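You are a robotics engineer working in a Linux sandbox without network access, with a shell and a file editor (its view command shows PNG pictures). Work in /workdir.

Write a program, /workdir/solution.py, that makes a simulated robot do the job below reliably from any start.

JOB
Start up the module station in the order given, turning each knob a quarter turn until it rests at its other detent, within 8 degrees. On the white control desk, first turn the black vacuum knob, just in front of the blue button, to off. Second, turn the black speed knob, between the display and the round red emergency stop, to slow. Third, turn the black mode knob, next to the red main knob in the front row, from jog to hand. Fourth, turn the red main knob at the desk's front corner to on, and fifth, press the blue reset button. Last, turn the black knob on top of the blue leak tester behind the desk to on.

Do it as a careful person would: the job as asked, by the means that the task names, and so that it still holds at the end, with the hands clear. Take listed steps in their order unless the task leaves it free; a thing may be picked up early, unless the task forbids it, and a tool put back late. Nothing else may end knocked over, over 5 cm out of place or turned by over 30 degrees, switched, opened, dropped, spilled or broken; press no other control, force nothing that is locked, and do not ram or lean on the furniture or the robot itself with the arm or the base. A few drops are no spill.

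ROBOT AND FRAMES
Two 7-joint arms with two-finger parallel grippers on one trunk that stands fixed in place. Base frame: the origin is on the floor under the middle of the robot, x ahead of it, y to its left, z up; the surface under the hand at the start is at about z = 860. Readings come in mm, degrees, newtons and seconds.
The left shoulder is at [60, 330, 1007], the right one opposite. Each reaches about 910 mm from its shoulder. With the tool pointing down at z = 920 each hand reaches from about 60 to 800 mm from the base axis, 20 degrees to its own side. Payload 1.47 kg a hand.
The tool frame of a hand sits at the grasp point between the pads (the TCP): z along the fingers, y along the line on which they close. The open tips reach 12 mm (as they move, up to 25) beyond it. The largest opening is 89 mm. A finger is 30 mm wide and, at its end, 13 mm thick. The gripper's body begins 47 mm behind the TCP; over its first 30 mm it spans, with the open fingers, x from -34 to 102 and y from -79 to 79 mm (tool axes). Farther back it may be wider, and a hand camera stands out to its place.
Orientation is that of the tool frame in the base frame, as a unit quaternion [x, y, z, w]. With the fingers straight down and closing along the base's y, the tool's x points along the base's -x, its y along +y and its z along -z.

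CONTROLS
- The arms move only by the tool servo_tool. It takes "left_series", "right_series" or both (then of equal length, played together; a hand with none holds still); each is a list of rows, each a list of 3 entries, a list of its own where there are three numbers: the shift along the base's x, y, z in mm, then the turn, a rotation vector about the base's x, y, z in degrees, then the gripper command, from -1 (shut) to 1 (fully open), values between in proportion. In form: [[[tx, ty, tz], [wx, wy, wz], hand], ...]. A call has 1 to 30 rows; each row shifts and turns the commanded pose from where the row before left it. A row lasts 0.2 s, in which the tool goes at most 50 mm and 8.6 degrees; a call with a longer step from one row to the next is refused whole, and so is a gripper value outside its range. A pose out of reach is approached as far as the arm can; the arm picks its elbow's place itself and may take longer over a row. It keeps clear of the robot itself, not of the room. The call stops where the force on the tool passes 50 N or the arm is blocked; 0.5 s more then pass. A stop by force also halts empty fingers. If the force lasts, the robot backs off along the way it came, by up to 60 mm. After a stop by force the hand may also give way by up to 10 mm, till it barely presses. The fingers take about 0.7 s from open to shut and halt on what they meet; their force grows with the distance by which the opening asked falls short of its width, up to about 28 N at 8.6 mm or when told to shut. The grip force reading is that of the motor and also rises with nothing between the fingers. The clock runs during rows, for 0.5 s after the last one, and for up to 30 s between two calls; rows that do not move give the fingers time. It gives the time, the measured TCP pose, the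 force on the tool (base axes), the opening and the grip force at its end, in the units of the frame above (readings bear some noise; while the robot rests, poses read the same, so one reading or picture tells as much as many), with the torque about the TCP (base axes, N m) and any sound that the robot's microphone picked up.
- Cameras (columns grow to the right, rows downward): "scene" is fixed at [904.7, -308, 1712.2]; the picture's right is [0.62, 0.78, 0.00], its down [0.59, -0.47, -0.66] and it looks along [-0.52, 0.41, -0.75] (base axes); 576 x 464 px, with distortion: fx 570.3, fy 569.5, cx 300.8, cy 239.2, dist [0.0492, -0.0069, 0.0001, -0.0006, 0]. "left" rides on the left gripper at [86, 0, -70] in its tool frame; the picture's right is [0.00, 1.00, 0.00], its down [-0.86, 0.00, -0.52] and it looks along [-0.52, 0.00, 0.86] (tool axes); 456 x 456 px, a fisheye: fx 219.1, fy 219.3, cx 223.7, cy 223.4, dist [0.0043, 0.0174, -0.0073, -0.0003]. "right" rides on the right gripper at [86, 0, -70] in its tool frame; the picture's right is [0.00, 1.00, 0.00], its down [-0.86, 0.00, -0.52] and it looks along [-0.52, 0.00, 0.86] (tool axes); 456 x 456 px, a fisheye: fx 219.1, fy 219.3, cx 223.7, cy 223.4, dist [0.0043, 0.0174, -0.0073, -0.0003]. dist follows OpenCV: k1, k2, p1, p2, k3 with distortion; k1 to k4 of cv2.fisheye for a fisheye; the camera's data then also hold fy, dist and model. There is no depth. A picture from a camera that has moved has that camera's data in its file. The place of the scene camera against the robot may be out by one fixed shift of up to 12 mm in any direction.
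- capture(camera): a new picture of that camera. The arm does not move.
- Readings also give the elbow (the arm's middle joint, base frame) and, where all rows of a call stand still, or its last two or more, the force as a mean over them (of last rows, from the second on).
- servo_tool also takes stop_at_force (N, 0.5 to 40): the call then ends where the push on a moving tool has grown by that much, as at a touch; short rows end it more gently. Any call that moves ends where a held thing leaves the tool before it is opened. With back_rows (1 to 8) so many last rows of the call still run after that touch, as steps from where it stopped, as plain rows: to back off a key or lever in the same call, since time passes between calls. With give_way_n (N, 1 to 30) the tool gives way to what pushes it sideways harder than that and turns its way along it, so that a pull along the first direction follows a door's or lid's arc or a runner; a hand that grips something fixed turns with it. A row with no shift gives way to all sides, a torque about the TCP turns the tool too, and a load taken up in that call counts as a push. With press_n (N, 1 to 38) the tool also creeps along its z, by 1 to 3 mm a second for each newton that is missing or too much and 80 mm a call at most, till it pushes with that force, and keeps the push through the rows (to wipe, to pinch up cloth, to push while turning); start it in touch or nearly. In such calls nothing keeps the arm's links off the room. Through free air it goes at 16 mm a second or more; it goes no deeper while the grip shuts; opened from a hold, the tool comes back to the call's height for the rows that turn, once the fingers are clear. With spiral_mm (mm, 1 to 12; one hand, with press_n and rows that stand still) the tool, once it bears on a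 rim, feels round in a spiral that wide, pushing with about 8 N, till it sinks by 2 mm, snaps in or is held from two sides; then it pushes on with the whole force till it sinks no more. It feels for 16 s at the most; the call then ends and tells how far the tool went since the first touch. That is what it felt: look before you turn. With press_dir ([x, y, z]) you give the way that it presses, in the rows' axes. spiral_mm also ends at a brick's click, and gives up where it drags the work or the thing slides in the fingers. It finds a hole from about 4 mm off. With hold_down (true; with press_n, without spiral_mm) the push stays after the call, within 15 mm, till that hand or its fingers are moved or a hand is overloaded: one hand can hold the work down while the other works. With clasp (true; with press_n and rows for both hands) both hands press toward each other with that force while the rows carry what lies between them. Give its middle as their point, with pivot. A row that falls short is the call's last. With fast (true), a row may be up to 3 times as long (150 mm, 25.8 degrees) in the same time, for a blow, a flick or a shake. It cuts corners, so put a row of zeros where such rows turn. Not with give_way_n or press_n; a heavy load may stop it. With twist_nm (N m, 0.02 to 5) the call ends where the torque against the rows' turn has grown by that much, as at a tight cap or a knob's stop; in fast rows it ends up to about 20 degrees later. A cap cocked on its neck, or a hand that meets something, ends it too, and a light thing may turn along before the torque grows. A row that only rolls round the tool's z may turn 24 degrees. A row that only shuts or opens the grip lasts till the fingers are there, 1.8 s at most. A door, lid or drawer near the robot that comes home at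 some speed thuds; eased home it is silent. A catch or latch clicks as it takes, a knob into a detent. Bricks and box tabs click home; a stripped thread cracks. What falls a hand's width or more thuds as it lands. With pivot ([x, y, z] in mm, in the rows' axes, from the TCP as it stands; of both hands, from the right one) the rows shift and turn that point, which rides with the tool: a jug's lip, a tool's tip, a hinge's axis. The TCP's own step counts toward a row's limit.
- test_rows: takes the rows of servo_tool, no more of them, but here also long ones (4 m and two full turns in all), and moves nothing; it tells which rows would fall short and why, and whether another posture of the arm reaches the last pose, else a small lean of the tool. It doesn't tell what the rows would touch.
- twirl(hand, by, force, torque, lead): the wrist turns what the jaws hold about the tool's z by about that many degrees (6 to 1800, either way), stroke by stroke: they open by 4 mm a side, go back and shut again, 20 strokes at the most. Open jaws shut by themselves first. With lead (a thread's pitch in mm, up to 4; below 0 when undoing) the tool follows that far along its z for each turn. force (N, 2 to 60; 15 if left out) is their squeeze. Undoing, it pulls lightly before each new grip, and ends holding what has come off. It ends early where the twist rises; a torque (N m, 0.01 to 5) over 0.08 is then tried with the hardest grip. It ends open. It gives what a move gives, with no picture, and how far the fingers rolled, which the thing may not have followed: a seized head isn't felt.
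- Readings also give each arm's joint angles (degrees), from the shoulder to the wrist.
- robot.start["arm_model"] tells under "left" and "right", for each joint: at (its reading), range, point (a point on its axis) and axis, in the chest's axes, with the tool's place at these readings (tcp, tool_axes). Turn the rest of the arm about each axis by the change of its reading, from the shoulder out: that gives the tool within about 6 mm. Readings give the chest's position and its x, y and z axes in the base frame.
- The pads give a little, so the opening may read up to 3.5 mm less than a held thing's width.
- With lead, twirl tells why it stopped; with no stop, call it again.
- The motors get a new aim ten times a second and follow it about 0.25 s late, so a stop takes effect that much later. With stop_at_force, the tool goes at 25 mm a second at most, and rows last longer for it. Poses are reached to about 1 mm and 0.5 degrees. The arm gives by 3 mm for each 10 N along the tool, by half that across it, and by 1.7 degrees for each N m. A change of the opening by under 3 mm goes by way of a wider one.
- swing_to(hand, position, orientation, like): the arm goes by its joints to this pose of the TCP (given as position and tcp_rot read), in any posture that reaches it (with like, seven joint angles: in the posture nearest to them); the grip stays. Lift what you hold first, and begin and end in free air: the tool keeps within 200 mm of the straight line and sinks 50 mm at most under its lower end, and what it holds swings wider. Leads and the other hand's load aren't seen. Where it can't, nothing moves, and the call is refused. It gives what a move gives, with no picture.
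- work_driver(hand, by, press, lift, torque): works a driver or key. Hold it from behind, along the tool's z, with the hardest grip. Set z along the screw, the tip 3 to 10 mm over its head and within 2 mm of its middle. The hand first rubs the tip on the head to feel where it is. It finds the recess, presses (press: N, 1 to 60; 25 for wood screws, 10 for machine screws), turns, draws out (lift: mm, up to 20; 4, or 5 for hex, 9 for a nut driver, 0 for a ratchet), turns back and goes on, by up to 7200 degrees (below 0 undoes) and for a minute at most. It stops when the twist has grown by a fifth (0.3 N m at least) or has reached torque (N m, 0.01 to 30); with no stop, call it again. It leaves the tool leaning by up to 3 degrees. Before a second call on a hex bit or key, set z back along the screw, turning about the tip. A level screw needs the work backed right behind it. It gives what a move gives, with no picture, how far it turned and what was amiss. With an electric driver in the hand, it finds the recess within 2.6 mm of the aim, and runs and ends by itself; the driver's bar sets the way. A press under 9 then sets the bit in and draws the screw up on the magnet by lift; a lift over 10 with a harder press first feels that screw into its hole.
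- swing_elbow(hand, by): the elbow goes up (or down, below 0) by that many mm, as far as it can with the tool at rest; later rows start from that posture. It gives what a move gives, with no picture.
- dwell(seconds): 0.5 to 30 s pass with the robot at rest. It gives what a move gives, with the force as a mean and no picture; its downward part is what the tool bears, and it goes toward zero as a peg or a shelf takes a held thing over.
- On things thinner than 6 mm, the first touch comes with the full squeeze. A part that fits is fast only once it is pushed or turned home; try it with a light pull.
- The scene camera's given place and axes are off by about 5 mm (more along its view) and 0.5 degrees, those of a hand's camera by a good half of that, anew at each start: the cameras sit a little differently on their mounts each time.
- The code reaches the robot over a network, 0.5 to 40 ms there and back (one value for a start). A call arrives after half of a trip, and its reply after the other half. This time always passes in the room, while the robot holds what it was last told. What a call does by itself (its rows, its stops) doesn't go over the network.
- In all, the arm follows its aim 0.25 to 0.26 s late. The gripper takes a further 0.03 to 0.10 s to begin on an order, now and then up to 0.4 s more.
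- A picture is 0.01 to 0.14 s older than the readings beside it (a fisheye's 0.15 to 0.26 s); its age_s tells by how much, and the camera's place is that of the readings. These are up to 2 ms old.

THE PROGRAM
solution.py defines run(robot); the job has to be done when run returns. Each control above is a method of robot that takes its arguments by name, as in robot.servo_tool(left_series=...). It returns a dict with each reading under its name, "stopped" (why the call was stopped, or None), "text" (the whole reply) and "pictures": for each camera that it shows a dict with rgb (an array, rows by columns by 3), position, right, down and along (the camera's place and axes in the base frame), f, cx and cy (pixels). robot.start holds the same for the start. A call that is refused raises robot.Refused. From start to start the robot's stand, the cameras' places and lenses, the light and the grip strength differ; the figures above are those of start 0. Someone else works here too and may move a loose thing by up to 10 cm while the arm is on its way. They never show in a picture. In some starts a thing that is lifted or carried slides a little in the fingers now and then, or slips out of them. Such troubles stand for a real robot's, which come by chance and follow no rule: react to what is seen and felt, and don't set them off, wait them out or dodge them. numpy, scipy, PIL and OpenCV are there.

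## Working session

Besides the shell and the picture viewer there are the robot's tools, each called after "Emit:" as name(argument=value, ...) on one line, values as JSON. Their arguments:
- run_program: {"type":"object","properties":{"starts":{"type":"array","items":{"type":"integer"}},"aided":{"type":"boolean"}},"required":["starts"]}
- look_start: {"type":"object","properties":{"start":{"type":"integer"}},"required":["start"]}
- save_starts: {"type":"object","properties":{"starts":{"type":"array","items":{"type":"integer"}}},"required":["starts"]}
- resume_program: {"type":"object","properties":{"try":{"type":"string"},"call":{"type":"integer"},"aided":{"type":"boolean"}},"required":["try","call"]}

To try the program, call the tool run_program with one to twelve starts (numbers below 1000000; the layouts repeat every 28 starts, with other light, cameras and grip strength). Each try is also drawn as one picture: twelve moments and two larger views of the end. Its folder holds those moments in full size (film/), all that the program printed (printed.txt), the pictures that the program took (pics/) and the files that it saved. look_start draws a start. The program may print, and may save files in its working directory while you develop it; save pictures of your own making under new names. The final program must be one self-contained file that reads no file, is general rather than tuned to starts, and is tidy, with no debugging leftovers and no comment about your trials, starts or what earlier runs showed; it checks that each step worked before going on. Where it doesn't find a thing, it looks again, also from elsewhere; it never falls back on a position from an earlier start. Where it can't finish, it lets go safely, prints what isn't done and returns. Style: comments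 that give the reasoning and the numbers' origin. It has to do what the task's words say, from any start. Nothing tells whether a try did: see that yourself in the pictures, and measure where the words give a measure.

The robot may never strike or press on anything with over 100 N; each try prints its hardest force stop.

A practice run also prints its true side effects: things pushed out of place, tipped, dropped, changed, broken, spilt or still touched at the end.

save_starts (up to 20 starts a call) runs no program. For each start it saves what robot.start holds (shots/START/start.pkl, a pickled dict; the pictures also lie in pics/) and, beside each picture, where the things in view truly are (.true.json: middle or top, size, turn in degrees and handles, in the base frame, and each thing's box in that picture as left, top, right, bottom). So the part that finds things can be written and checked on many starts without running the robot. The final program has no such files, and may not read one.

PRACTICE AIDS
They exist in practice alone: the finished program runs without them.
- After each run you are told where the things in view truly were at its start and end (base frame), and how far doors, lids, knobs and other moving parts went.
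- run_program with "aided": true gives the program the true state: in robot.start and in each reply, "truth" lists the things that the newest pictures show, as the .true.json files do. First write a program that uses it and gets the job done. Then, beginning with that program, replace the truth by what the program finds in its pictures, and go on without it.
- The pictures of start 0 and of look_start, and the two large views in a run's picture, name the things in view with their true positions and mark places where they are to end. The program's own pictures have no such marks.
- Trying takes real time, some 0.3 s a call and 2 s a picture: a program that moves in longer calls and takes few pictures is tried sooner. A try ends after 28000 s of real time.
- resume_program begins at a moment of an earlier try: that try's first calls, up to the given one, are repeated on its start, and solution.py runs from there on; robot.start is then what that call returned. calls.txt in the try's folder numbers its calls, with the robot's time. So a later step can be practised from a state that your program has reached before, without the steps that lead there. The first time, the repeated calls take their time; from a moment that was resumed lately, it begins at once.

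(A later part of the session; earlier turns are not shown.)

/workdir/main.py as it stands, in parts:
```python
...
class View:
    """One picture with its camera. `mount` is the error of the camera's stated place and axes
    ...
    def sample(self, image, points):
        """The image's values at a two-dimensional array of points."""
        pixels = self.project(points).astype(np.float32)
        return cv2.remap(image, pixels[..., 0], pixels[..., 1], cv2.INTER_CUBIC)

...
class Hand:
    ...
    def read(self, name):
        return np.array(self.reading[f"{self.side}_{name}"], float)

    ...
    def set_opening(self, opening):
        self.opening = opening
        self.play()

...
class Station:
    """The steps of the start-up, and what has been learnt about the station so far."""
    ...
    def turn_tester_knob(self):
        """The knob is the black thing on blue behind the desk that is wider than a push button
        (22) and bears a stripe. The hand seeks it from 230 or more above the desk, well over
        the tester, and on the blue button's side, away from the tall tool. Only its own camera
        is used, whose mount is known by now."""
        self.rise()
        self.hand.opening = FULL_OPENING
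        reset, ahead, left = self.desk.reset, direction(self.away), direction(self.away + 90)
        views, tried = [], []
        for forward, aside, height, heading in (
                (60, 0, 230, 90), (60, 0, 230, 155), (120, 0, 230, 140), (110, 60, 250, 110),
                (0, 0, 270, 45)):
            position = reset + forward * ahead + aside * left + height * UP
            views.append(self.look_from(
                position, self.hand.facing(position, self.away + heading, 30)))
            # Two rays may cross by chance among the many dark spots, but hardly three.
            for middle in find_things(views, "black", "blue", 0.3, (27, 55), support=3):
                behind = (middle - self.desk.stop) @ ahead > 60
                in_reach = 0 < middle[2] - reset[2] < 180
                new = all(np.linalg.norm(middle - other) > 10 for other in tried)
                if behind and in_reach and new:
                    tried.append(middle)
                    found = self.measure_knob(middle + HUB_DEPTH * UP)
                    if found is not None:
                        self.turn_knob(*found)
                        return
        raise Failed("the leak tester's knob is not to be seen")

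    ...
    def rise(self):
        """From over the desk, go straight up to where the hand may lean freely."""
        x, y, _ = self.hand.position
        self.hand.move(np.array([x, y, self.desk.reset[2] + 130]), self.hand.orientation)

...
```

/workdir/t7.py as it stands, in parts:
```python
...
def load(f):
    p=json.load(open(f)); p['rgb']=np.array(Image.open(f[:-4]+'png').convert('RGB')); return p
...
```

```bash
cd /workdir && python rep.py 'runs/009_*'; grep -h "'black'" runs/009_*/log.txt | grep -v "\[\])" | cut -c1-140; python - <<'E'
from t7 import *
d='runs/009_start111'
pics=[load(f) for f in sorted(glob.glob(d+'/pics/*_left.json'))[1:]]
def plan(p,c,hx,hy,res):
    v=View(p); X,Y=np.meshgrid(np.arange(hx,-hx,-res),np.arange(hy,-hy,-res),indexing='ij')
    return v.sample(v.rgb,np.array(c)+np.stack([X,Y,0*X],-1)).clip(0,255).astype(np.uint8)
far=[p for p in pics if p['position'][2]>1205 and p['position'][0]>540]
a=plan(pics[1],[540,110,930],120,230,.5); b=plan(far[0],[540,110,930],120,230,.5)
c=np.hstack([pics[-1]['rgb'],far[-1]['rgb']]); c=cv2.resize(c,(a.shape[1],int(c.shape[0]*a.shape[1]/c.shape[1])))
cv2.imwrite('v/a.png',np.vstack([a,b,c])[...,::-1])
E
```

```text
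100 dy 100 knobs ['0.6/-0.5/+0.4', '0.3/+0.1/+0.2', '0.6/-0.5/-0.4', '0.6/-0.3/+0.5', '1.1/-1.2/+0.1'] btn [[0.5, 0.4, -5.3]] 
    reads 20 none 0 strokes 5 clicks 6 verify [90.4, 90.7, -0.3, -0.2, 0.0] Fmax 8.3 Tz 0.43 q4 48.0 149.4 q7 -157.1 finds 11
110 dy 50 knobs ['0.7/-1.4/-0.1', '0.9/-1.9/+0.7', '0.9/-1.2/-0.2', '1.0/-1.8/+0.5', '2.5/-3.5/+0.0'] btn [[1.0, -0.1, -6.5]] 
    reads 20 none 0 strokes 5 clicks 6 verify [90.6, 89.0, -0.0, -0.1, -0.0] Fmax 12.9 Tz 0.51 q4 49.2 146.1 q7 -156.8 finds 11
111 dy 50 knobs ['0.8/-1.8/+0.2', '0.5/-0.7/-0.5', '0.3/-0.3/-0.3', '0.8/-1.1/-0.1', '1.1/-1.5/-0.5'] btn [[0.2, 0.8, -5.7]] 
    reads 20 none 0 strokes 5 clicks 6 verify [90.0, 89.6, 0.2, 0.4, -0.1] Fmax 7.9 Tz 0.55 q4 49.6 147.2 q7 -165.4 finds 11
119 dy 50 knobs ['0.1/-0.3/-0.2', '0.5/-1.4/-0.1', '0.4/-0.6/+0.3', '0.7/-1.1/+0.3', '1.7/-3.5/+0.0'] btn [[0.3, -0.1, -4.4]] 
    reads 20 none 0 strokes 5 clicks 6 verify [90.1, 90.2, -0.4, 0.0, -1.7] Fmax 15.8 Tz 0.52 q4 49.6 144.1 q7 -153.7 finds 13
19 dy 50 knobs ['0.4/+1.0/+0.1', '0.6/+0.3/+0.3', '0.6/+0.7/+0.1', '1.0/-0.6/+0.4', '0.8/-1.0/-0.3'] btn [[0.4, 0.0, -4.2]] 
    reads 20 none 0 strokes 5 clicks 6 verify [90.6, 90.0, 0.1, 0.4, -0.1] Fmax 8.9 Tz 0.52 q4 50.0 146.3 q7 -159.6 finds 11
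3 dy 0 knobs ['0.7/+0.5/+0.3', '0.5/-1.7/+0.5', '0.7/-1.1/+0.0', '1.0/-1.0/+0.3', '0.9/-0.9/-0.2'] btn [[0.4, -0.3, -6.6]] 
    reads 20 none 0 strokes 5 clicks 6 verify [90.5, 91.0, -0.1, -0.0, 0.0] Fmax 9.8 Tz 0.44 q4 47.9 142.3 q7 -152.1 finds 11
   # find_things (3, 'black', [[781.0, 110.0, 1014.0]])
   # find_things (3, 'black', [[779.0, 60.0, 1019.0]])
   # find_things (3, 'black', [[778.0, 60.0, 1020.0]])
   # find_things (3, 'black', [[778.0, 60.0, 1018.0]])
   # find_things (3, 'black', [[781.0, 60.0, 1017.0]])
   # find_things (3, 'black', [[781.0, 10.0, 1016.0]])
```

View /workdir/v/a.png

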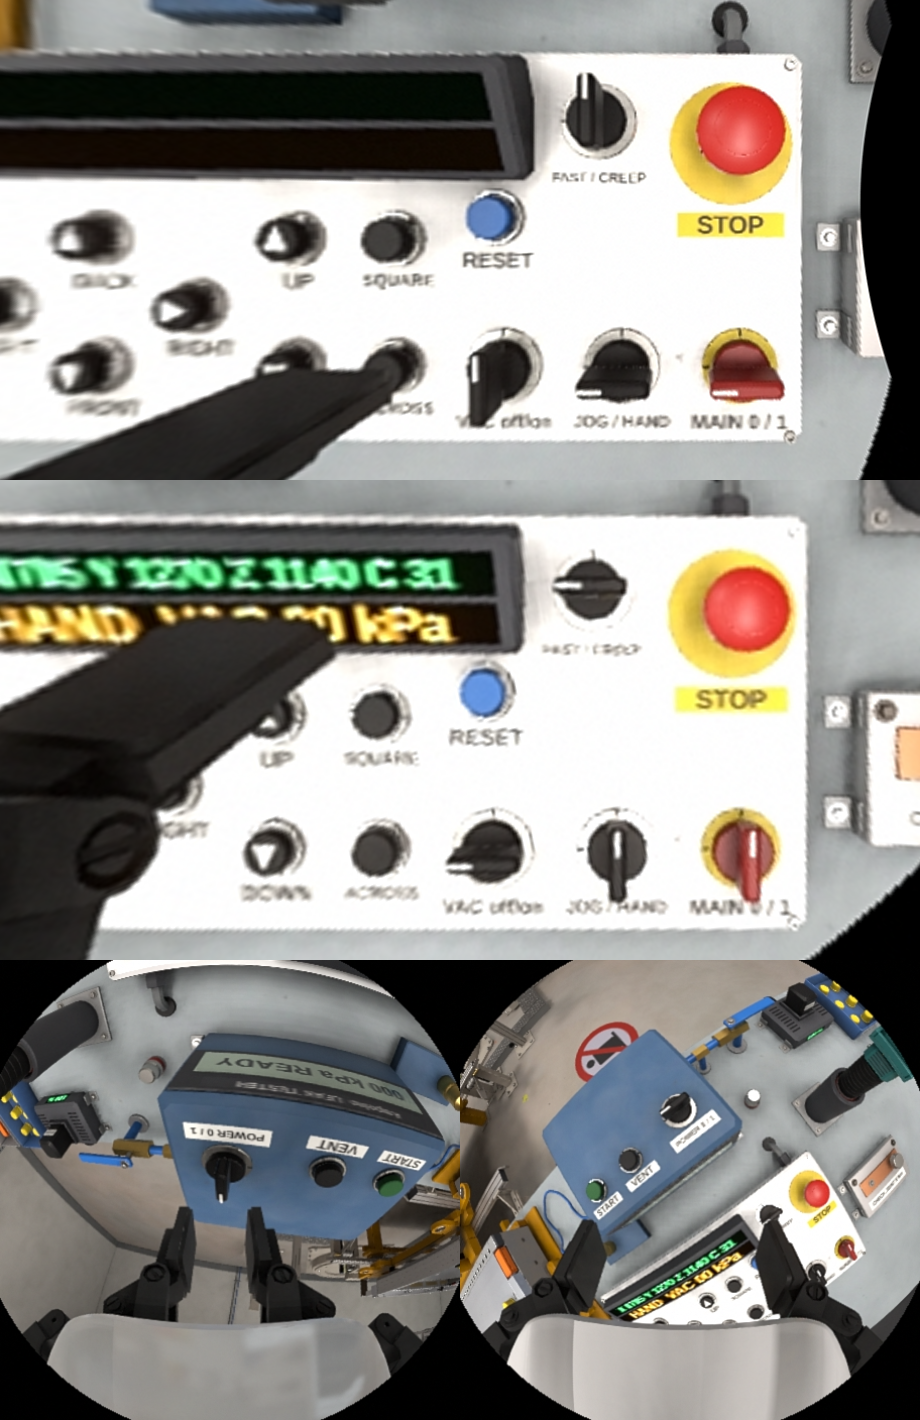

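```bash
cd /workdir && grep -n "165.4" runs/009_start111/log.txt | cut -c1-170; cat > faults.py <<'E'

# ---- fault injection, practice only
def _inject():
    n = {"guess": 0, "stroke": 0}
    guess, stroke = Station.desk_knob_guess, Station.stroke
    def bad_guess(self, name):
        n["guess"] += 1
        # first guess points at bare panel
        return guess(self, name) + (np.array([50.0, -70.0, 0]) if n["guess"] == 1 else 0)
    def short_stroke(self, top, pointer, target):
        n["stroke"] += 1
        if n["stroke"] == 2: target = pointer + (target - pointer) * 0.45      # speed knob, half way
        if n["stroke"] == 4: top = top + [12.0 * np.sin(np.radians(pointer)) + 6, 0, 0]  # finger lands on the bar
        if n["stroke"] == 7: target = pointer + (target - pointer) * 0.55      # tester, half way
        return stroke(self, top, pointer, target)
    Station.desk_knob_guess, Station.stroke = bad_guess, short_stroke
_inject()
E
cat main.py faults.py dev.py > solution.py; python -c "import solution"
```

```text
121:142.3 l 16 [-396.2  114.    86.2] [ 9. 24. -1.] -> [342.3, 190.8, 1217.4] F [0.1, 0.1, 0.0] Tz -0.01 op 30.3 q4,7 [97.5, -165.4]  
```

Emit:
run_program(starts=[56,106], aided=true)

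```text
start 56: the program ran to its end; ended at 236 s after 173 calls; force stops 0; side effects: none; picture: runs/010_start56/film.png
truly, at the start (base frame, mm): vacuum switch middle [465.0, 46.0, 927.0], turned to 90.0 degrees (shut 0.0, open 90.0); speed switch middle [600.0, -6.0, 927.0], turned to 90.0 degrees (shut 0.0, open 90.0); mode switch middle [465.0, -19.0, 927.0], turned to 0.0 degrees (shut 0.0, open 90.0); main switch middle [465.0, -84.0, 927.0], turned to 0.0 degrees (shut 0.0, open 90.0); reset button middle [547.0, 50.0, 923.0], slid to -0.0 (shut 0.0, open 4.0); leak tester switch middle [780.0, 10.0, 1022.0], turned to 0.0 degrees (shut 0.0, open 90.0); lower button middle [465.0, 160.0, 923.0], slid to -0.0 (shut 0.0, open 4.0); swing across button middle [465.0, 105.0, 923.0], slid to -0.0 (shut 0.0, open 4.0); jog front button middle [465.0, 267.0, 923.0], slid to -0.0 (shut 0.0, open 4.0); jog right button middle [498.0, 214.0, 923.0], slid to -0.0 (shut 0.0, open 4.0); raise button middle [535.0, 160.0, 923.0], slid to -0.0 (shut 0.0, open 4.0); swing square button middle [535.0, 105.0, 923.0], slid to -0.0 (shut 0.0, open 4.0); jog left button middle [498.0, 320.0, 923.0], slid to -0.0 (shut 0.0, open 4.0); jog back button middle [535.0, 267.0, 923.0], slid to -0.0 (shut 0.0, open 4.0); battery pack middle [682.0, -210.0, 1124.0], turned -90.0 degrees; terminal cover middle [570.0, 457.0, 989.0], turned -90.0 degrees
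truly, at the end (base frame, mm): vacuum switch middle [465.0, 46.0, 927.0], turned to -0.0 degrees (shut 0.0, open 90.0); speed switch middle [600.0, -6.0, 927.0], turned to -0.0 degrees (shut 0.0, open 90.0); mode switch middle [465.0, -19.0, 927.0], turned to 90.0 degrees (shut 0.0, open 90.0); main switch middle [465.0, -84.0, 927.0], turned to 90.0 degrees (shut 0.0, open 90.0); reset button middle [547.0, 50.0, 923.0], slid to -0.0 (shut 0.0, open 4.0); leak tester switch middle [780.0, 10.0, 1022.0], turned to 89.0 degrees (shut 0.0, open 90.0); lower button middle [465.0, 160.0, 923.0], slid to -0.0 (shut 0.0, open 4.0); swing across button middle [465.0, 105.0, 923.0], slid to -0.0 (shut 0.0, open 4.0); jog front button middle [465.0, 267.0, 923.0], slid to -0.0 (shut 0.0, open 4.0); jog right button middle [498.0, 214.0, 923.0], slid to -0.0 (shut 0.0, open 4.0); raise button middle [535.0, 160.0, 923.0], slid to -0.0 (shut 0.0, open 4.0); jog left button middle [498.0, 320.0, 923.0], slid to -0.0 (shut 0.0, open 4.0); swing square button middle [535.0, 105.0, 923.0], slid to -0.0 (shut 0.0, open 4.0); jog back button middle [535.0, 267.0, 923.0], slid to -0.0 (shut 0.0, open 4.0); teal pack release button middle [680.0, -233.0, 1125.0], turned to -0.0 degrees (shut 0.0, open 8.0); battery pack middle [682.0, -210.0, 1124.0], turned -90.0 degrees
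truly, parts that move: vacuum switch turns from 0 (shut) to 90 (open) degrees: 90 at the start, -0 to 90 on the way, -0 at the end; speed switch turns from 0 (shut) to 90 (open) degrees: 90 at the start, -0 to 90 on the way, -0 at the end; mode switch turns from 0 (shut) to 90 (open) degrees: 0 at the start, 0 to 90 on the way, 90 at the end; main switch turns from 0 (shut) to 90 (open) degrees: 0 at the start, 0 to 90 on the way, 90 at the end; reset button slides from 0 (shut) to 4 (open) mm: -0 at the start, -0 to 4 on the way, -0 at the end; leak tester switch turns from 0 (shut) to 90 (open) degrees: 0 at the start, 0 to 89 on the way, 89 at the end; lower button slides from 0 (shut) to 4 (open) mm: -0 at the start, -0 to -0 on the way, -0 at the end; swing across button slides from 0 (shut) to 4 (open) mm: -0 at the start, -0 to -0 on the way, -0 at the end
Done: vacuum knob to off
Done: speed knob to slow
Done: mode knob to hand
Done: main knob to on
Done: press reset
Done: leak tester to on

start 106: the program ran to its end; ended at 257 s after 177 calls; force stops 0; side effects: none; picture: runs/010_start106/film.png
truly, at the start (base frame, mm): vacuum switch middle [465.0, 96.0, 927.0], turned to 90.0 degrees (shut 0.0, open 90.0); speed switch middle [600.0, 44.0, 927.0], turned to 90.0 degrees (shut 0.0, open 90.0); mode switch middle [465.0, 31.0, 927.0], turned to 0.0 degrees (shut 0.0, open 90.0); main switch middle [465.0, -34.0, 927.0], turned to 0.0 degrees (shut 0.0, open 90.0); reset button middle [547.0, 100.0, 923.0], slid to -0.0 (shut 0.0, open 4.0); leak tester switch middle [780.0, 60.0, 1022.0], turned to 0.0 degrees (shut 0.0, open 90.0); swing across button middle [465.0, 155.0, 923.0], slid to -0.0 (shut 0.0, open 4.0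); lower button middle [465.0, 210.0, 923.0], slid to -0.0 (shut 0.0, open 4.0); jog right button middle [498.0, 264.0, 923.0], slid to -0.0 (shut 0.0, open 4.0); swing square button middle [535.0, 155.0, 923.0], slid to -0.0 (shut 0.0, open 4.0); raise button middle [535.0, 210.0, 923.0], slid to -0.0 (shut 0.0, open 4.0); jog front button middle [465.0, 317.0, 923.0], slid to -0.0 (shut 0.0, open 4.0); jog back button middle [535.0, 317.0, 923.0], slid to -0.0 (shut 0.0, open 4.0); jog left button middle [498.0, 370.0, 923.0], slid to -0.0 (shut 0.0, open 4.0); emergency stop button middle [588.0, -29.0, 944.0], slid to 0.0 (shut 0.0, open 8.0); battery pack middle [682.0, -160.0, 1124.0], turned -90.0 degrees
truly, at the end (base frame, mm): vacuum switch middle [465.0, 96.0, 927.0], turned to -0.0 degrees (shut 0.0, open 90.0); speed switch middle [600.0, 44.0, 927.0], turned to -0.0 degrees (shut 0.0, open 90.0); mode switch middle [465.0, 31.0, 927.0], turned to 90.0 degrees (shut 0.0, open 90.0); main switch middle [465.0, -34.0, 927.0], turned to 90.0 degrees (shut 0.0, open 90.0); reset button middle [547.0, 100.0, 923.0], slid to -0.0 (shut 0.0, open 4.0); leak tester switch middle [780.0, 60.0, 1022.0], turned to 90.0 degrees (shut 0.0, open 90.0); swing across button middle [465.0, 155.0, 923.0], slid to -0.0 (shut 0.0, open 4.0); lower button middle [465.0, 210.0, 923.0], slid to -0.0 (shut 0.0, open 4.0); jog right button middle [498.0, 264.0, 923.0], slid to -0.0 (shut 0.0, open 4.0); swing square button middle [535.0, 155.0, 923.0], slid to -0.0 (shut 0.0, open 4.0); raise button middle [535.0, 210.0, 923.0], slid to -0.0 (shut 0.0, open 4.0); jog front button middle [465.0, 317.0, 923.0], slid to -0.0 (shut 0.0, open 4.0); jog back button middle [535.0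, 317.0, 923.0], slid to -0.0 (shut 0.0, open 4.0); jog left button middle [498.0, 370.0, 923.0], slid to -0.0 (shut 0.0, open 4.0); emergency stop button middle [588.0, -29.0, 944.0], slid to 0.0 (shut 0.0, open 8.0); teal pack release button middle [680.0, -183.0, 1125.0], turned to -0.0 degrees (shut 0.0, open 8.0)
truly, parts that move: vacuum switch turns from 0 (shut) to 90 (open) degrees: 90 at the start, -0 to 90 on the way, -0 at the end; speed switch turns from 0 (shut) to 90 (open) degrees: 90 at the start, -0 to 90 on the way, -0 at the end; mode switch turns from 0 (shut) to 90 (open) degrees: 0 at the start, 0 to 90 on the way, 90 at the end; main switch turns from 0 (shut) to 90 (open) degrees: 0 at the start, 0 to 90 on the way, 90 at the end; reset button slides from 0 (shut) to 4 (open) mm: -0 at the start, -0 to 4 on the way, -0 at the end; leak tester switch turns from 0 (shut) to 90 (open) degrees: 0 at the start, 0 to 90 on the way, 90 at the end; swing across button slides from 0 (shut) to 4 (open) mm: -0 at the start, -0 to -0 on the way, -0 at the end; lower button slides from 0 (shut) to 4 (open) mm: -0 at the start, -0 to -0 on the way, -0 at the end
Done: vacuum knob to off
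Done: speed knob to slow
Done: mode knob to hand
Done: main knob to on
Done: press reset
Done: leak tester to on
```

```bash
cd /workdir && python rep.py 'runs/010_*'; for s in 56 106; do echo; grep "measure_knob\|# stroke\|force on the tool\|read_knob" runs/010_start$s/log.txt | head -12 | cut -c1-190;  grep "force on the tool" runs/010_start$s/log.txt | cut -c1-150; done
```

```text
106 dy 0 knobs ['None', '49.5/-0.4/+0.5', '49.6/-1.3/+0.6', '49.5/+0.0/+44.2', '15.6/+0.0/+0.4', '15.5/-0.3/+0.4', '15.1/-1.9/+0.4', '49.8/+0.5/-0.3', '49.6/-1.0/+40.2'] btn [[-0.1, 50.3, -9.4]] 
    reads 45 none 7 strokes 8 clicks 6 verify [90.4, 44.3, 90.5, 92.0, 0.3, -0.1, 41.1, -1.5] Fmax 8.2 Tz 0.43 q4 49.9 146.2 q7 -160.1 finds 21
56 dy 0 knobs ['None', '0.2/+0.8/+0.2', '0.7/-0.7/+0.2', '0.2/-1.0/+43.1', '0.4/-0.3/+0.2', '0.4/-1.8/-0.2', '0.4/-1.4/+0.6', '1.1/-2.5/+0.0', '0.4/-1.5/+44.3'] btn [[-0.2, 0.4, -6.6]] 
    reads 45 none 8 strokes 8 clicks 6 verify [90.1, 43.1, 90.3, 90.9, 0.3, 0.5, None, 0.2] Fmax 11.4 Tz 0.51 q4 49.7 141.7 q7 -162.4 finds 19

   # read_knob ([508.5, -28.5, 944.5], None)
   # read_knob ([508.5, -28.5, 944.5], None)
   # read_knob ([508.5, -28.5, 944.5], None)
   # read_knob ([508.5, -28.5, 944.5], None)
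   # read_knob ([508.5, -28.5, 944.5], None)
   # read_knob ([508.5, -28.5, 944.5], None)
   # read_knob ([508.5, -28.5, 944.5], None)
   # measure_knob None
   # read_knob ([458.6, 41.3, 944.8], ([468.1, 46.1, 944.8], 0.2))
   # read_knob ([458.6, 41.3, 944.8], ([466.2, 42.6, 944.8], -0.2))
   # read_knob ([467.2, 47.3, 937.4], ([468.9, 43.6, 937.4], 0.4))
   # measure_knob ([464.8, 46.0, 943.8], 0.2)
114.6 l 3 [ -1.6   0.1 -53.1] [ 0. -0. -0.] -> [482.4, -18.7, 967.3] F [-0.9, -1.2, 0.8] Tz 0.0 op 29.8 q4,7 [98.1, -52.1]  stopped in row 2 (left han
176.7 l 16 [  0.   0. -30.] [0. 0. 0.] -> [546.3, 52.1, 947.1] F [-0.1, 0.3, 2.0] Tz 0.03 op 0.0 q4,7 [96.7, -56.2] click stopped in row 12 (left hand
198.7 l 2 [ 1.1 -0.5 -1.2] [-0. -0.  0.] -> [772.1, 14.5, 1050.9] F [0.1, 0.7, 0.9] Tz 0.02 op 29.9 q4,7 [50.4, -65.1]  stopped in row 2 (left hand): 

   # read_knob ([511.7, 25.5, 941.7], None)
   # read_knob ([511.7, 25.5, 941.7], None)
   # read_knob ([511.7, 25.5, 941.7], None)
   # read_knob ([511.7, 25.5, 941.7], None)
   # read_knob ([511.7, 25.5, 941.7], None)
   # read_knob ([511.7, 25.5, 941.7], None)
   # read_knob ([511.7, 25.5, 941.7], None)
   # measure_knob None
   # read_knob ([460.9, 95.0, 940.8], ([466.3, 99.3, 940.8], 0.5))
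   # read_knob ([460.9, 95.0, 940.8], ([468.9, 97.1, 940.8], 0.5))
   # read_knob ([468.8, 97.8, 932.1], ([471.0, 91.9, 932.1], 0.3))
   # measure_knob ([465.1, 95.5, 942.6], 0.5)
128.0 l 3 [ -0.7  -0.3 -54.1] [-0. -0. -0.] -> [482.4, 28.9, 967.4] F [0.7, -0.3, 0.7] Tz 0.0 op 30.0 q4,7 [105.3, -56.4]  stopped in row 2 (left hand
196.6 l 16 [  0.   0. -30.] [0. 0. 0.] -> [547.9, 100.1, 947.4] F [-0.1, -0.2, 2.4] Tz 0.01 op 0.0 q4,7 [102.1, -60.2] click stopped in row 10 (left h
```

```bash
cd /workdir && sed -n '1,58p;380,560p' main.py; python -m pyflakes main.py 2>&1 | head
```

```text
"""Start up the module station: four desk knobs, the reset button, then the leak tester's knob.

The left hand does all the work, since the tester is nearer to its shoulder and a tall tool
stands on the right. Controls are first found by colour and by where the job says they lie.
Each knob is then measured from close by, using the white stripe on its bar, gripped by the
bar, turned, and read again. Units are mm and degrees; headings count counter-clockwise from
the base's x.
"""

import itertools
from collections import namedtuple
from functools import cached_property, partial

import cv2
import numpy as np
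from scipy.optimize import least_squares
from scipy.spatial.transform import Rotation
from scipy.special import ndtr

UP = np.array([0.0, 0.0, 1.0])

# A selector knob, as measured on the part: a bar of 34 x 9 on a hub of 33 diameter, with a
# white stripe along the pointing half of the bar's top.
HUB_DEPTH = 20.0        # top of the hub under the top of the bar; a knob's patch centres there
BAR_WIDTH = 9.0
STRIPE_START = 4.6      # from the knob's axis
STRIPE_WIDTH = 2.6

# The gripper, from its description.
FULL_OPENING = 89.0
TIP = 24.0              # nearly shut fingers end this far beyond the TCP
CAMERA = np.array([86.0, 0.0, -70.0])

WORK_OPENING = 30.0     # 10 mm of play on each side of a bar, yet clear of the neighbours
HOVER = 65.0            # TCP back from a knob's top: the tips clear all controls by 25 or more
SEARCH_RADIUS = 28.0    # under half of the 65 between two knobs, so a neighbour is never taken
OVERTURN = 2.5          # past the detent; takes up the give of pads and wrist
ANGLE_TOLERANCE = 4.0   # half of what the job allows; the stripe reads to about 1.5
TOUCH_N = 8.0           # well over the force reading's noise, and harmless to a control
TWIST_NM = 0.5          # five times what a knob needs, so only a stop or a jam reaches it
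ATTEMPTS = 3

# Close looks at a knob: the hand's heading from the desk's "away" (None: along the bar), how
# far the camera is brought over the knob, and the least lean. The stripe reads best from above
# or along the bar. The first three differ in roll and lean, which lays the camera's mounting
# error open; the others are spares.
LOOKS = ((150, 50, 20), (90, 50, 0), (None, 0, 0), (120, 70, 10), (90, 20, 0), (150, 20, 10),
         (45, 0, 0))

Patch = namedtuple("Patch", "view ray angle")
Sighting = namedtuple("Sighting", "view pixel pointer")
Desk = namedtuple("Desk", "reset main stop")


class Failed(Exception):
    """A step can't be done."""



# ----------------------------------------------------------------------------------- the job

class Station:
    """The steps of the start-up, and what has been learnt about the station so far."""

    def __init__(self, robot):
        self.robot = robot
        self.hand = Hand(robot, "left")
        self.home = self.hand.position, self.hand.orientation
        self.mount = np.zeros(6)
        self.measured = []      # (top, sightings) of the knobs so far, for the mount's sake
        self.desk = None
        self.away = 0.0         # heading from the desk's front to its back

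    def capture(self):
        return View(self.robot.capture(camera="left")["pictures"]["left"], self.mount)

    def look_from(self, position, orientation):
        self.hand.move(position, orientation)
        return self.capture()

    # The desk as a whole

    def park_right_hand(self):
        """High and in front of its own shoulder, it is out of the left arm's way."""
        right = Hand(self.robot, "right")
        height = max(right.position[2], right.shoulder[2] + 250)
        right.move(np.array([right.shoulder[0] + 240, right.shoulder[1], height]),
                   right.orientation, within=30.0)

    def survey_desk(self, views):
        """Find the desk from afar, then place its coloured controls from 170 above."""
        views, close_views = list(views), []
        desk = find_desk(views)
        # The fingers may hide a control, so sweep sideways at the hand's starting height.
        for y in (30.0, 300.0, -100.0, 160.0):
            if desk is None:
                views.append(self.look_from(np.array([330.0, y, self.home[0][2]]), self.home[1]))
                desk = find_desk(views)
        if desk is None:
            raise Failed("the control desk is not to be seen")

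        # The first two looks share their heading, so the camera's mounting error shifts both
        # alike and spares the depth. The others are for when those don't show all three.
        middle = np.mean(desk, axis=0)
        for heading, offset in ((90, [-60, -15, 170]), (90, [30, -15, 170]),
                                (90, [-20, 30, 210]), (0, [-40, 10, 170])):
            orientation = self.hand.facing(middle, heading, 0)
            position = middle + offset - orientation.apply(CAMERA)
            close_views.append(self.look_from(position, orientation))
            self.desk = find_desk(close_views)
            if self.desk is not None:
                break
        else:
            self.desk = find_desk(views + close_views) or desk
        # The emergency stop sits behind the main knob, to within a few degrees.
        self.away = heading_of(self.desk.stop - self.desk.main)

    def desk_knob_guess(self, name):
        """Where the job's words put a knob's top. The front row runs left from the main knob,
        by the mode knob, to the vacuum knob in front of the blue button. The speed knob is
        beside the emergency stop, halfway to the blue button's column, where the display is."""
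        reset, main, stop = self.desk
        left = direction(self.away + 90)
        row = left * ((reset - main) @ left)
        x, y, _ = {"main": main, "mode": main + row / 2, "vacuum": main + row,
                   "speed": stop + row / 2}[name]
        return np.array([x, y, self.knob_level()])

    def knob_level(self):
        """The height of the desk's knob tops: that of the first one, once it is measured."""
        return self.measured[0][0][2] if self.measured else self.desk.main[2] + HUB_DEPTH

    # Knobs

    def hover_pose(self, top, heading, lean, over=0.0):
        """The tool aimed at a knob from HOVER back, moved by `over` to bring the camera above."""
        orientation = self.hand.facing(top, heading, lean)
        return top - HOVER * orientation.apply(UP) + over * direction(heading), orientation

    def grip_pose(self, top, heading, lean):
        """Upright, the tips go 12 down the bar's 20. Leaning, one corner hangs lower, so they
        go less deep. The tool's axis crosses the knob's halfway down what the pads cover."""
        orientation = self.hand.facing(top, heading, lean)
        depth = 12.0 - 9.0 * np.sin(np.radians(lean))
        return top - depth / 2 * UP + (depth / 2 - TIP) * orientation.apply(UP), orientation

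    def lean_for(self, top):
        """The least lean that brings a knob within reach. Beyond 40 degrees the pads can no
        longer get down both sides of the bar."""
        for lean in range(41):
            if all(self.hand.reaches(*pose(top, self.away, lean))
                   for pose in (self.grip_pose, self.hover_pose)):
                return lean
        raise Failed("the knob is out of reach")

    def look_at_knob(self, top, pointer, look):
        """One close look. Gives a sighting of the knob near `top`, or None."""
        heading, over, lean = look
        heading = pointer if heading is None else self.away + heading
        view = self.look_from(*self.hover_pose(top, heading, max(lean, self.lean_for(top)), over))
        # The bezels' two ticks are at "away" and at "left", and a pointer stays between them.
        found = read_knob(view, top, self.away + np.arange(-18, 109, 6))
        return found and Sighting(view, view.project(found[0]), found[1])

    def measure_knob(self, guess):
        """The knob's (top, pointer) once three looks agree on it, else None."""
        self.hand.opening = WORK_OPENING
        top, pointer, sightings = guess, self.away, []
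        for look in LOOKS:
            sighting = self.look_at_knob(top, pointer, look)
            if sighting is None:
                continue
            sightings.append(sighting)
            agreed = max(([s for s in sightings if abs(s.pointer - other.pointer) < 5]
                          for other in sightings), key=len)
            while len(agreed) >= 2:
                before = self.mount.copy()
                fitted, misses = adjust(self.mount, self.measured + [(top, agreed)])
                # Three pixels are under 2 mm here. A far different height is another thing.
                if misses.max() < 3 and abs(fitted[2] - guess[2]) < 20:
                    top, pointer = fitted, float(np.median([s.pointer for s in agreed]))
                    break
                self.mount[:] = before
                del agreed[misses.argmax()]
            if len(agreed) >= 3:
                self.measured.append((top, agreed))
                return top, pointer
        return None

    def stroke(self, top, pointer, target):
        """Grip the bar, roll the hand till the bar is at the target, let go and back off."""
        hand, lean = self.hand, self.lean_for(top)
        slant = np.sin(np.radians(lean))
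        position, orientation = self.grip_pose(top, pointer, lean)
        hand.move(*self.hover_pose(top, pointer, lean))
        hand.try_move(position, orientation, within=1.2, stop_at_force=TOUCH_N)
        # A touch in the last 4 is a low fingertip on the hub, with the pads beside the bar
        # already. An earlier one is a finger on top of the bar, which calls for a new look.
        if np.linalg.norm(hand.position - position) < 4.0:
            # Slanted pads meet a wider bar. Asking for 6 less than that squeezes with 20 N.
            asked = BAR_WIDTH + 8.0 * slant - 6.0
            hand.set_opening(asked)
            if asked + 1.5 < hand.read("opening") < asked + 14.0:
                # The lean stays as it is, since the arm has no reach to swing it round; the
                # slanted pads then creep up the bar, which a slow sinking counters.
                end = hand.facing(top, target + OVERTURN * np.sign(target - pointer), lean)
                roll = (end * orientation.inv()).as_rotvec(degrees=True)
                hand.play(-8.0 * slant * UP, roll, turn_step=5.0, twist_nm=TWIST_NM)
            hand.set_opening(WORK_OPENING)
        hand.back_off(HOVER - TIP)

    def rests_at(self, top, target):
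        """Whether the knob, let go of, is seen to point at the target."""
        for look in ((None, 0, 0), (90, 50, 0), (150, 50, 20)):
            sighting = self.look_at_knob(top, target, look)
            if sighting and abs(sighting.pointer - target) <= ANGLE_TOLERANCE:
                return True
        return False

    def turn_knob(self, top, pointer):
        """Turn a measured knob to its other detent: from "away" to "left" or the reverse."""
        target = pointer + (90.0 if pointer < self.away + 45 else -90.0)
        for _ in range(ATTEMPTS):
            self.stroke(top, pointer, target)
            if self.rests_at(top, target):
                return
            found = self.measure_knob(top)
            if found is None:
                raise Failed("the knob can't be read after turning it")
            top, pointer = found
            if abs(pointer - target) <= ANGLE_TOLERANCE:
                return
        raise Failed(f"the knob stays {abs(pointer - target):.0f} degrees from its detent")

    def turn_desk_knob(self, name):
        found = self.measure_knob(self.desk_knob_guess(name))
        if found is None:
            self.rise()
            self.survey_desk([self.capture()])
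python3.13: No module named pyflakes
```

```bash
cd /workdir && python - <<'E'
s=open('main.py').read()
def rep(a,b):
    global s
    assert s.count(a)==1,(s.count(a),a)
    s=s.replace(a,b)
rep('''            hand.set_opening(asked)
            if asked''','''            hand.set_opening(asked)
            # Fingers that get to the opening asked hold nothing; far wider, they hold the hub.
            if asked''')
rep('''                behind = (middle - self.desk.stop) @ ahead > 60
                in_reach = 0 < middle[2] - reset[2] < 180
                new = all(np.linalg.norm(middle - other) > 10 for other in tried)
                if behind and in_reach and new:
''','''                # The desk ends within 60 of the emergency stop; the tester stands taller than
                # the desk, and well under the seeking hand.
                behind = (middle - self.desk.stop) @ ahead > 60
                on_top = 0 < middle[2] - reset[2] < 180
                new = all(np.linalg.norm(middle - other) > 10 for other in tried)
                if behind and on_top and new:
''')
rep('''        """From over the desk, go straight up to where the hand may lean freely."""''',
    '''        """From over the desk, go straight up till the tips clear its controls by about 75."""''')
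open('main.py','w').write(s)
E
cp main.py solution.py && python -c "import solution" && awk 'length>100' solution.py; grep -n "open(\|print(\|truth\|pickle" solution.py; sed -n '560,$p' solution.py; python -c "print([(s,s%28) for s in (224,227,341,478,1003,2518,7791,15433,48020,133337,560003,904512)])"
```

```text
665:            print("Done:", name)
668:        print(f"Stopped, because {reason}. Not done:", ", ".join(name for name, _ in steps))
672:        print(f"The hand is not back at rest, because {reason}.")
            self.rise()
            self.survey_desk([self.capture()])
            found = self.measure_knob(self.desk_knob_guess(name))
        if found is None:
            raise Failed(f"the {name} knob is not to be seen")
        self.turn_knob(*found)

    def turn_tester_knob(self):
        """The knob is the black thing on blue behind the desk that is wider than a push button
        (22) and bears a stripe. The hand seeks it from 230 or more above the desk, well over
        the tester, and on the blue button's side, away from the tall tool. Only its own camera
        is used, whose mount is known by now."""
        self.rise()
        self.hand.opening = FULL_OPENING
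        reset, ahead, left = self.desk.reset, direction(self.away), direction(self.away + 90)
        views, tried = [], []
        for forward, aside, height, heading in (
                (60, 0, 230, 90), (60, 0, 230, 155), (120, 0, 230, 140), (110, 60, 250, 110),
                (0, 0, 270, 45)):
            position = reset + forward * ahead + aside * left + height * UP
            views.append(self.look_from(
                position, self.hand.facing(position, self.away + heading, 30)))
            # Two rays may cross by chance among the many dark spots, but hardly three.
            for middle in find_things(views, "black", "blue", 0.3, (27, 55), support=3):
                # The desk ends within 60 of the emergency stop; the tester stands taller than
                # the desk, and well under the seeking hand.
                behind = (middle - self.desk.stop) @ ahead > 60
                on_top = 0 < middle[2] - reset[2] < 180
                new = all(np.linalg.norm(middle - other) > 10 for other in tried)
                if behind and on_top and new:
                    tried.append(middle)
                    found = self.measure_knob(middle + HUB_DEPTH * UP)
                    if found is not None:
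                        self.turn_knob(*found)
                        return
        raise Failed("the leak tester's knob is not to be seen")

    # The reset button

    def measure_button(self):
        """The blue cap's middle, from fresh close looks with the camera's mount now known."""
        guess, views = self.desk.reset, []
        # Hover as over a knob, since those stand higher than the cap.
        above = np.append(guess[:2], self.knob_level())
        for heading, over in ((90, 70), (90, 0), (150, 50), (0, 0)):
            views.append(self.look_from(*self.hover_pose(above, self.away + heading, 0, over)))
            for middle in find_blue_buttons(views):
                if np.linalg.norm(middle - guess) < SEARCH_RADIUS:
                    return middle
        raise Failed("the reset button is not to be seen")

    def press_reset(self):
        """Press with shut fingers, their thin side toward the display just behind the button."""
        hand = self.hand
        hand.opening = 0.0
        for _ in range(ATTEMPTS):
            cap = self.measure_button()
            orientation = hand.facing(cap, self.away + 90, 0)
            hand.move(cap + HOVER * UP, orientation)
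            hand.clicked = False
            # The patch takes in the cap's sides, so its middle lies up to 8 under the top.
            if hand.try_move(cap + (TIP + 18) * UP, orientation, 1.5, stop_at_force=TOUCH_N):
                # The cap's spring is soft, so the touch comes at the end of its 4 of travel.
                # Another 4 asked of the yielding arm hold it there with some 6 N more.
                if not hand.play(-30 * UP, step=2.0, stop_at_force=TOUCH_N):
                    hand.play(-4 * UP, step=2.0)
            hand.back_off(HOVER - TIP)
            if hand.clicked:
                return
        raise Failed("the reset button doesn't click")

    # Getting clear

    def rise(self):
        """From over the desk, go straight up till the tips clear its controls by about 75."""
        x, y, _ = self.hand.position
        self.hand.move(np.array([x, y, self.desk.reset[2] + 130]), self.hand.orientation)

    def withdraw(self):
        """Let go, draw back along the fingers, and return to the starting pose."""
        hand = self.hand
        if hand.opening < WORK_OPENING:
            hand.set_opening(WORK_OPENING)
        if hand.position[2] < self.home[0][2] - 50:
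            hand.back_off(40.0)
        hand.move(*self.home)


def run(robot):
    station = Station(robot)
    steps = [
        ("vacuum knob to off", partial(station.turn_desk_knob, "vacuum")),
        ("speed knob to slow", partial(station.turn_desk_knob, "speed")),
        ("mode knob to hand", partial(station.turn_desk_knob, "mode")),
        ("main knob to on", partial(station.turn_desk_knob, "main")),
        ("press reset", station.press_reset),
        ("leak tester to on", station.turn_tester_knob),
    ]
    try:
        station.park_right_hand()
        station.survey_desk([View(picture) for picture in robot.start["pictures"].values()])
        # The order matters, so a step that fails ends the job.
        while steps:
            name, step = steps[0]
            step()
            print("Done:", name)
            del steps[0]
    except (Failed, robot.Refused) as reason:
        print(f"Stopped, because {reason}. Not done:", ", ".join(name for name, _ in steps))
    try:
        station.withdraw()
    except (Failed, robot.Refused) as reason:
        print(f"The hand is not back at rest, because {reason}.")
[(224, 0), (227, 3), (341, 5), (478, 2), (1003, 23), (2518, 26), (7791, 7), (15433, 5), (48020, 0), (133337, 1), (560003, 3), (904512, 0)]
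```

Emit:
run_program(starts=[224,227,341,478,1003,2518,7791,15433,48020,133337,560003,904512])

```text
start 224: the program ran to its end; ended at 146 s after 100 calls; force stops 0; side effects: none; picture: runs/011_start224/film.png
truly, at the start (base frame, mm): vacuum switch middle [465.0, 46.0, 927.0], turned to 90.0 degrees (shut 0.0, open 90.0); speed switch middle [600.0, -6.0, 927.0], turned to 90.0 degrees (shut 0.0, open 90.0); mode switch middle [465.0, -19.0, 927.0], turned to 0.0 degrees (shut 0.0, open 90.0); main switch middle [465.0, -84.0, 927.0], turned to 0.0 degrees (shut 0.0, open 90.0); reset button middle [547.0, 50.0, 923.0], slid to -0.0 (shut 0.0, open 4.0); leak tester switch middle [780.0, 10.0, 1022.0], turned to 0.0 degrees (shut 0.0, open 90.0); swing across button middle [465.0, 105.0, 923.0], slid to -0.0 (shut 0.0, open 4.0); lower button middle [465.0, 160.0, 923.0], slid to -0.0 (shut 0.0, open 4.0); jog right button middle [498.0, 214.0, 923.0], slid to -0.0 (shut 0.0, open 4.0); jog front button middle [465.0, 267.0, 923.0], slid to -0.0 (shut 0.0, open 4.0); swing square button middle [535.0, 105.0, 923.0], slid to -0.0 (shut 0.0, open 4.0); raise button middle [535.0, 160.0, 923.0], slid to -0.0 (shut 0.0, open 4.0); battery pack middle [682.0, -210.0, 1124.0], turned -90.0 degrees; teal pack release button middle [680.0, -233.0, 1125.0], turned to -0.0 degrees (shut 0.0, open 8.0); jog back button middle [535.0, 267.0, 923.0], slid to -0.0 (shut 0.0, open 4.0); jog left button middle [498.0, 320.0, 923.0], slid to -0.0 (shut 0.0, open 4.0)
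truly, at the end (base frame, mm): vacuum switch middle [465.0, 46.0, 927.0], turned to -0.0 degrees (shut 0.0, open 90.0); speed switch middle [600.0, -6.0, 927.0], turned to -0.0 degrees (shut 0.0, open 90.0); mode switch middle [465.0, -19.0, 927.0], turned to 90.0 degrees (shut 0.0, open 90.0); main switch middle [465.0, -84.0, 927.0], turned to 90.0 degrees (shut 0.0, open 90.0); reset button middle [547.0, 50.0, 923.0], slid to -0.0 (shut 0.0, open 4.0); leak tester switch middle [780.0, 10.0, 1022.0], turned to 90.0 degrees (shut 0.0, open 90.0); swing across button middle [465.0, 105.0, 923.0], slid to -0.0 (shut 0.0, open 4.0); lower button middle [465.0, 160.0, 923.0], slid to -0.0 (shut 0.0, open 4.0); jog right button middle [498.0, 214.0, 923.0], slid to -0.0 (shut 0.0, open 4.0); jog front button middle [465.0, 267.0, 923.0], slid to -0.0 (shut 0.0, open 4.0); swing square button middle [535.0, 105.0, 923.0], slid to -0.0 (shut 0.0, open 4.0); raise button middle [535.0, 160.0, 923.0], slid to -0.0 (shut 0.0, open 4.0); teal pack release button middle [680.0, -233.0, 1125.0], turned to -0.0 degrees (shut 0.0, open 8.0); battery pack middle [682.0, -210.0, 1124.0], turned -90.0 degrees; jog back button middle [535.0, 267.0, 923.0], slid to -0.0 (shut 0.0, open 4.0); knurled nut middle [510.0, -275.0, 901.0], turned -90.0 degrees
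truly, parts that move: vacuum switch turns from 0 (shut) to 90 (open) degrees: 90 at the start, -0 to 90 on the way, -0 at the end; speed switch turns from 0 (shut) to 90 (open) degrees: 90 at the start, -0 to 90 on the way, -0 at the end; mode switch turns from 0 (shut) to 90 (open) degrees: 0 at the start, 0 to 90 on the way, 90 at the end; main switch turns from 0 (shut) to 90 (open) degrees: 0 at the start, 0 to 90 on the way, 90 at the end; reset button slides from 0 (shut) to 4 (open) mm: -0 at the start, -0 to 4 on the way, -0 at the end; leak tester switch turns from 0 (shut) to 90 (open) degrees: 0 at the start, 0 to 90 on the way, 90 at the end; swing across button slides from 0 (shut) to 4 (open) mm: -0 at the start, -0 to -0 on the way, -0 at the end; lower button slides from 0 (shut) to 4 (open) mm: -0 at the start, -0 to -0 on the way, -0 at the end
Done: vacuum knob to off
Done: speed knob to slow
Done: mode knob to hand
Done: main knob to on
Done: press reset
Done: leak tester to on

start 227: the program ran to its end; ended at 144 s after 101 calls; force stops 0; side effects: none; picture: runs/011_start227/film.png
truly, at the start (base frame, mm): vacuum switch middle [465.0, 46.0, 927.0], turned to 90.0 degrees (shut 0.0, open 90.0); speed switch middle [600.0, -6.0, 927.0], turned to 90.0 degrees (shut 0.0, open 90.0); mode switch middle [465.0, -19.0, 927.0], turned to 0.0 degrees (shut 0.0, open 90.0); main switch middle [465.0, -84.0, 927.0], turned to 0.0 degrees (shut 0.0, open 90.0); reset button middle [547.0, 50.0, 923.0], slid to -0.0 (shut 0.0, open 4.0); leak tester switch middle [780.0, 10.0, 1022.0], turned to 0.0 degrees (shut 0.0, open 90.0); battery pack middle [682.0, -210.0, 1124.0], turned -90.0 degrees; emergency stop button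 middle [588.0, -79.0, 944.0], slid to 0.0 (shut 0.0, open 8.0); lower button middle [465.0, 160.0, 923.0], slid to -0.0 (shut 0.0, open 4.0); swing across button middle [465.0, 105.0, 923.0], slid to -0.0 (shut 0.0, open 4.0); knurled nut middle [510.0, -275.0, 901.0], turned -90.0 degrees; jog right button middle [498.0, 214.0, 923.0], slid to -0.0 (shut 0.0, open 4.0); jog front button middle [465.0, 267.0, 923.0], slid to -0.0 (shut 0.0, open 4.0); cordless nutrunner middle [680.0, -210.0, 986.0], turned -90.0 degrees; raise button middle [535.0, 160.0, 923.0], slid to -0.0 (shut 0.0, open 4.0); swing square button middle [535.0, 105.0, 923.0], slid to -0.0 (shut 0.0, open 4.0)
truly, at the end (base frame, mm): vacuum switch middle [465.0, 46.0, 927.0], turned to -0.0 degrees (shut 0.0, open 90.0); speed switch middle [600.0, -6.0, 927.0], turned to -0.0 degrees (shut 0.0, open 90.0); mode switch middle [465.0, -19.0, 927.0], turned to 90.0 degrees (shut 0.0, open 90.0); main switch middle [465.0, -84.0, 927.0], turned to 90.0 degrees (shut 0.0, open 90.0); reset button middle [547.0, 50.0, 923.0], slid to -0.0 (shut 0.0, open 4.0); leak tester switch middle [780.0, 10.0, 1022.0], turned to 90.0 degrees (shut 0.0, open 90.0); swing across button middle [465.0, 105.0, 923.0], slid to -0.0 (shut 0.0, open 4.0); lower button middle [465.0, 160.0, 923.0], slid to -0.0 (shut 0.0, open 4.0); jog right button middle [498.0, 214.0, 923.0], slid to -0.0 (shut 0.0, open 4.0); jog front button middle [465.0, 267.0, 923.0], slid to -0.0 (shut 0.0, open 4.0); swing square button middle [535.0, 105.0, 923.0], slid to -0.0 (shut 0.0, open 4.0); raise button middle [535.0, 160.0, 923.0], slid to -0.0 (shut 0.0, open 4.0); jog back button middle [535.0, 267.0, 923.0], slid to -0.0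 (shut 0.0, open 4.0); jog left button middle [498.0, 320.0, 923.0], slid to -0.0 (shut 0.0, open 4.0); teal pack release button middle [680.0, -233.0, 1125.0], turned to -0.0 degrees (shut 0.0, open 8.0); knurled nut middle [510.0, -275.0, 901.0], turned -90.0 degrees
truly, parts that move: vacuum switch turns from 0 (shut) to 90 (open) degrees: 90 at the start, -0 to 90 on the way, -0 at the end; speed switch turns from 0 (shut) to 90 (open) degrees: 90 at the start, -0 to 90 on the way, -0 at the end; mode switch turns from 0 (shut) to 90 (open) degrees: 0 at the start, 0 to 90 on the way, 90 at the end; main switch turns from 0 (shut) to 90 (open) degrees: 0 at the start, 0 to 90 on the way, 90 at the end; reset button slides from 0 (shut) to 4 (open) mm: -0 at the start, -0 to 4 on the way, -0 at the end; leak tester switch turns from 0 (shut) to 90 (open) degrees: 0 at the start, 0 to 90 on the way, 90 at the end; emergency stop button slides from 0 (shut) to 8 (open) mm: 0 at the start, 0 to 0 on the way, 0 at the end; lower button slides from 0 (shut) to 4 (open) mm: -0 at the start, -0 to -0 on the way, -0 at the end
Done: vacuum knob to off
Done: speed knob to slow
Done: mode knob to hand
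Done: main knob to on
Done: press reset
Done: leak tester to on

start 341: the program ran to its end; ended at 144 s after 98 calls; force stops 0; side effects: none; picture: runs/011_start341/film.png
truly, at the start (base frame, mm): vacuum switch middle [465.0, 96.0, 927.0], turned to 90.0 degrees (shut 0.0, open 90.0); speed switch middle [600.0, 44.0, 927.0], turned to 90.0 degrees (shut 0.0, open 90.0); mode switch middle [465.0, 31.0, 927.0], turned to 0.0 degrees (shut 0.0, open 90.0); main switch middle [465.0, -34.0, 927.0], turned to 0.0 degrees (shut 0.0, open 90.0); reset button middle [547.0, 100.0, 923.0], slid to -0.0 (shut 0.0, open 4.0); leak tester switch middle [780.0, 60.0, 1022.0], turned to 0.0 degrees (shut 0.0, open 90.0); battery pack middle [682.0, -160.0, 1124.0], turned -90.0 degrees; teal pack release button middle [680.0, -183.0, 1125.0], turned to -0.0 degrees (shut 0.0, open 8.0); knurled nut middle [510.0, -225.0, 901.0], turned -90.0 degrees; cordless nutrunner middle [680.0, -160.0, 986.0], turned -90.0 degrees; emergency stop button middle [588.0, -29.0, 944.0], slid to 0.0 (shut 0.0, open 8.0); swing across button middle [465.0, 155.0, 923.0], slid to -0.0 (shut 0.0, open 4.0); lower button middle [465.0, 210.0, 923.0], slid to -0.0 (shut 0.0, open 4.0); swing square button middle [535.0, 155.0, 923.0], slid to -0.0 (shut 0.0, open 4.0); jog right button middle [498.0, 264.0, 923.0], slid to -0.0 (shut 0.0, open 4.0); jog front button middle [465.0, 317.0, 923.0], slid to -0.0 (shut 0.0, open 4.0)
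truly, at the end (base frame, mm): vacuum switch middle [465.0, 96.0, 927.0], turned to -0.0 degrees (shut 0.0, open 90.0); speed switch middle [600.0, 44.0, 927.0], turned to -0.0 degrees (shut 0.0, open 90.0); mode switch middle [465.0, 31.0, 927.0], turned to 90.0 degrees (shut 0.0, open 90.0); main switch middle [465.0, -34.0, 927.0], turned to 90.0 degrees (shut 0.0, open 90.0); reset button middle [547.0, 100.0, 923.0], slid to -0.0 (shut 0.0, open 4.0); leak tester switch middle [780.0, 60.0, 1022.0], turned to 90.0 degrees (shut 0.0, open 90.0); swing across button middle [465.0, 155.0, 923.0], slid to -0.0 (shut 0.0, open 4.0); lower button middle [465.0, 210.0, 923.0], slid to -0.0 (shut 0.0, open 4.0); knurled nut middle [510.0, -225.0, 901.0], turned -90.0 degrees; teal pack release button middle [680.0, -183.0, 1125.0], turned to -0.0 degrees (shut 0.0, open 8.0); swing square button middle [535.0, 155.0, 923.0], slid to -0.0 (shut 0.0, open 4.0); jog right button middle [498.0, 264.0, 923.0], slid to -0.0 (shut 0.0, open 4.0); jog front button middle [465.0, 317.0, 923.0], slid to -0.0 (shut 0.0, open 4.0); battery pack middle [682.0, -160.0, 1124.0], turned -90.0 degrees; raise button middle [535.0, 210.0, 923.0], slid to -0.0 (shut 0.0, open 4.0)
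truly, parts that move: vacuum switch turns from 0 (shut) to 90 (open) degrees: 90 at the start, -0 to 90 on the way, -0 at the end; speed switch turns from 0 (shut) to 90 (open) degrees: 90 at the start, -0 to 90 on the way, -0 at the end; mode switch turns from 0 (shut) to 90 (open) degrees: 0 at the start, 0 to 90 on the way, 90 at the end; main switch turns from 0 (shut) to 90 (open) degrees: 0 at the start, 0 to 90 on the way, 90 at the end; reset button slides from 0 (shut) to 4 (open) mm: -0 at the start, -0 to 4 on the way, -0 at the end; leak tester switch turns from 0 (shut) to 90 (open) degrees: 0 at the start, 0 to 90 on the way, 90 at the end; teal pack release button turns from 0 (shut) to 8 (open) degrees: -0 at the start, -0 to -0 on the way, -0 at the end; emergency stop button slides from 0 (shut) to 8 (open) mm: 0 at the start, 0 to 0 on the way, 0 at the end
Done: vacuum knob to off
Done: speed knob to slow
Done: mode knob to hand
Done: main knob to on
Done: press reset
Done: leak tester to on

start 478: the program ran to its end; ended at 144 s after 98 calls; force stops 0; side effects: none; picture: runs/011_start478/film.png
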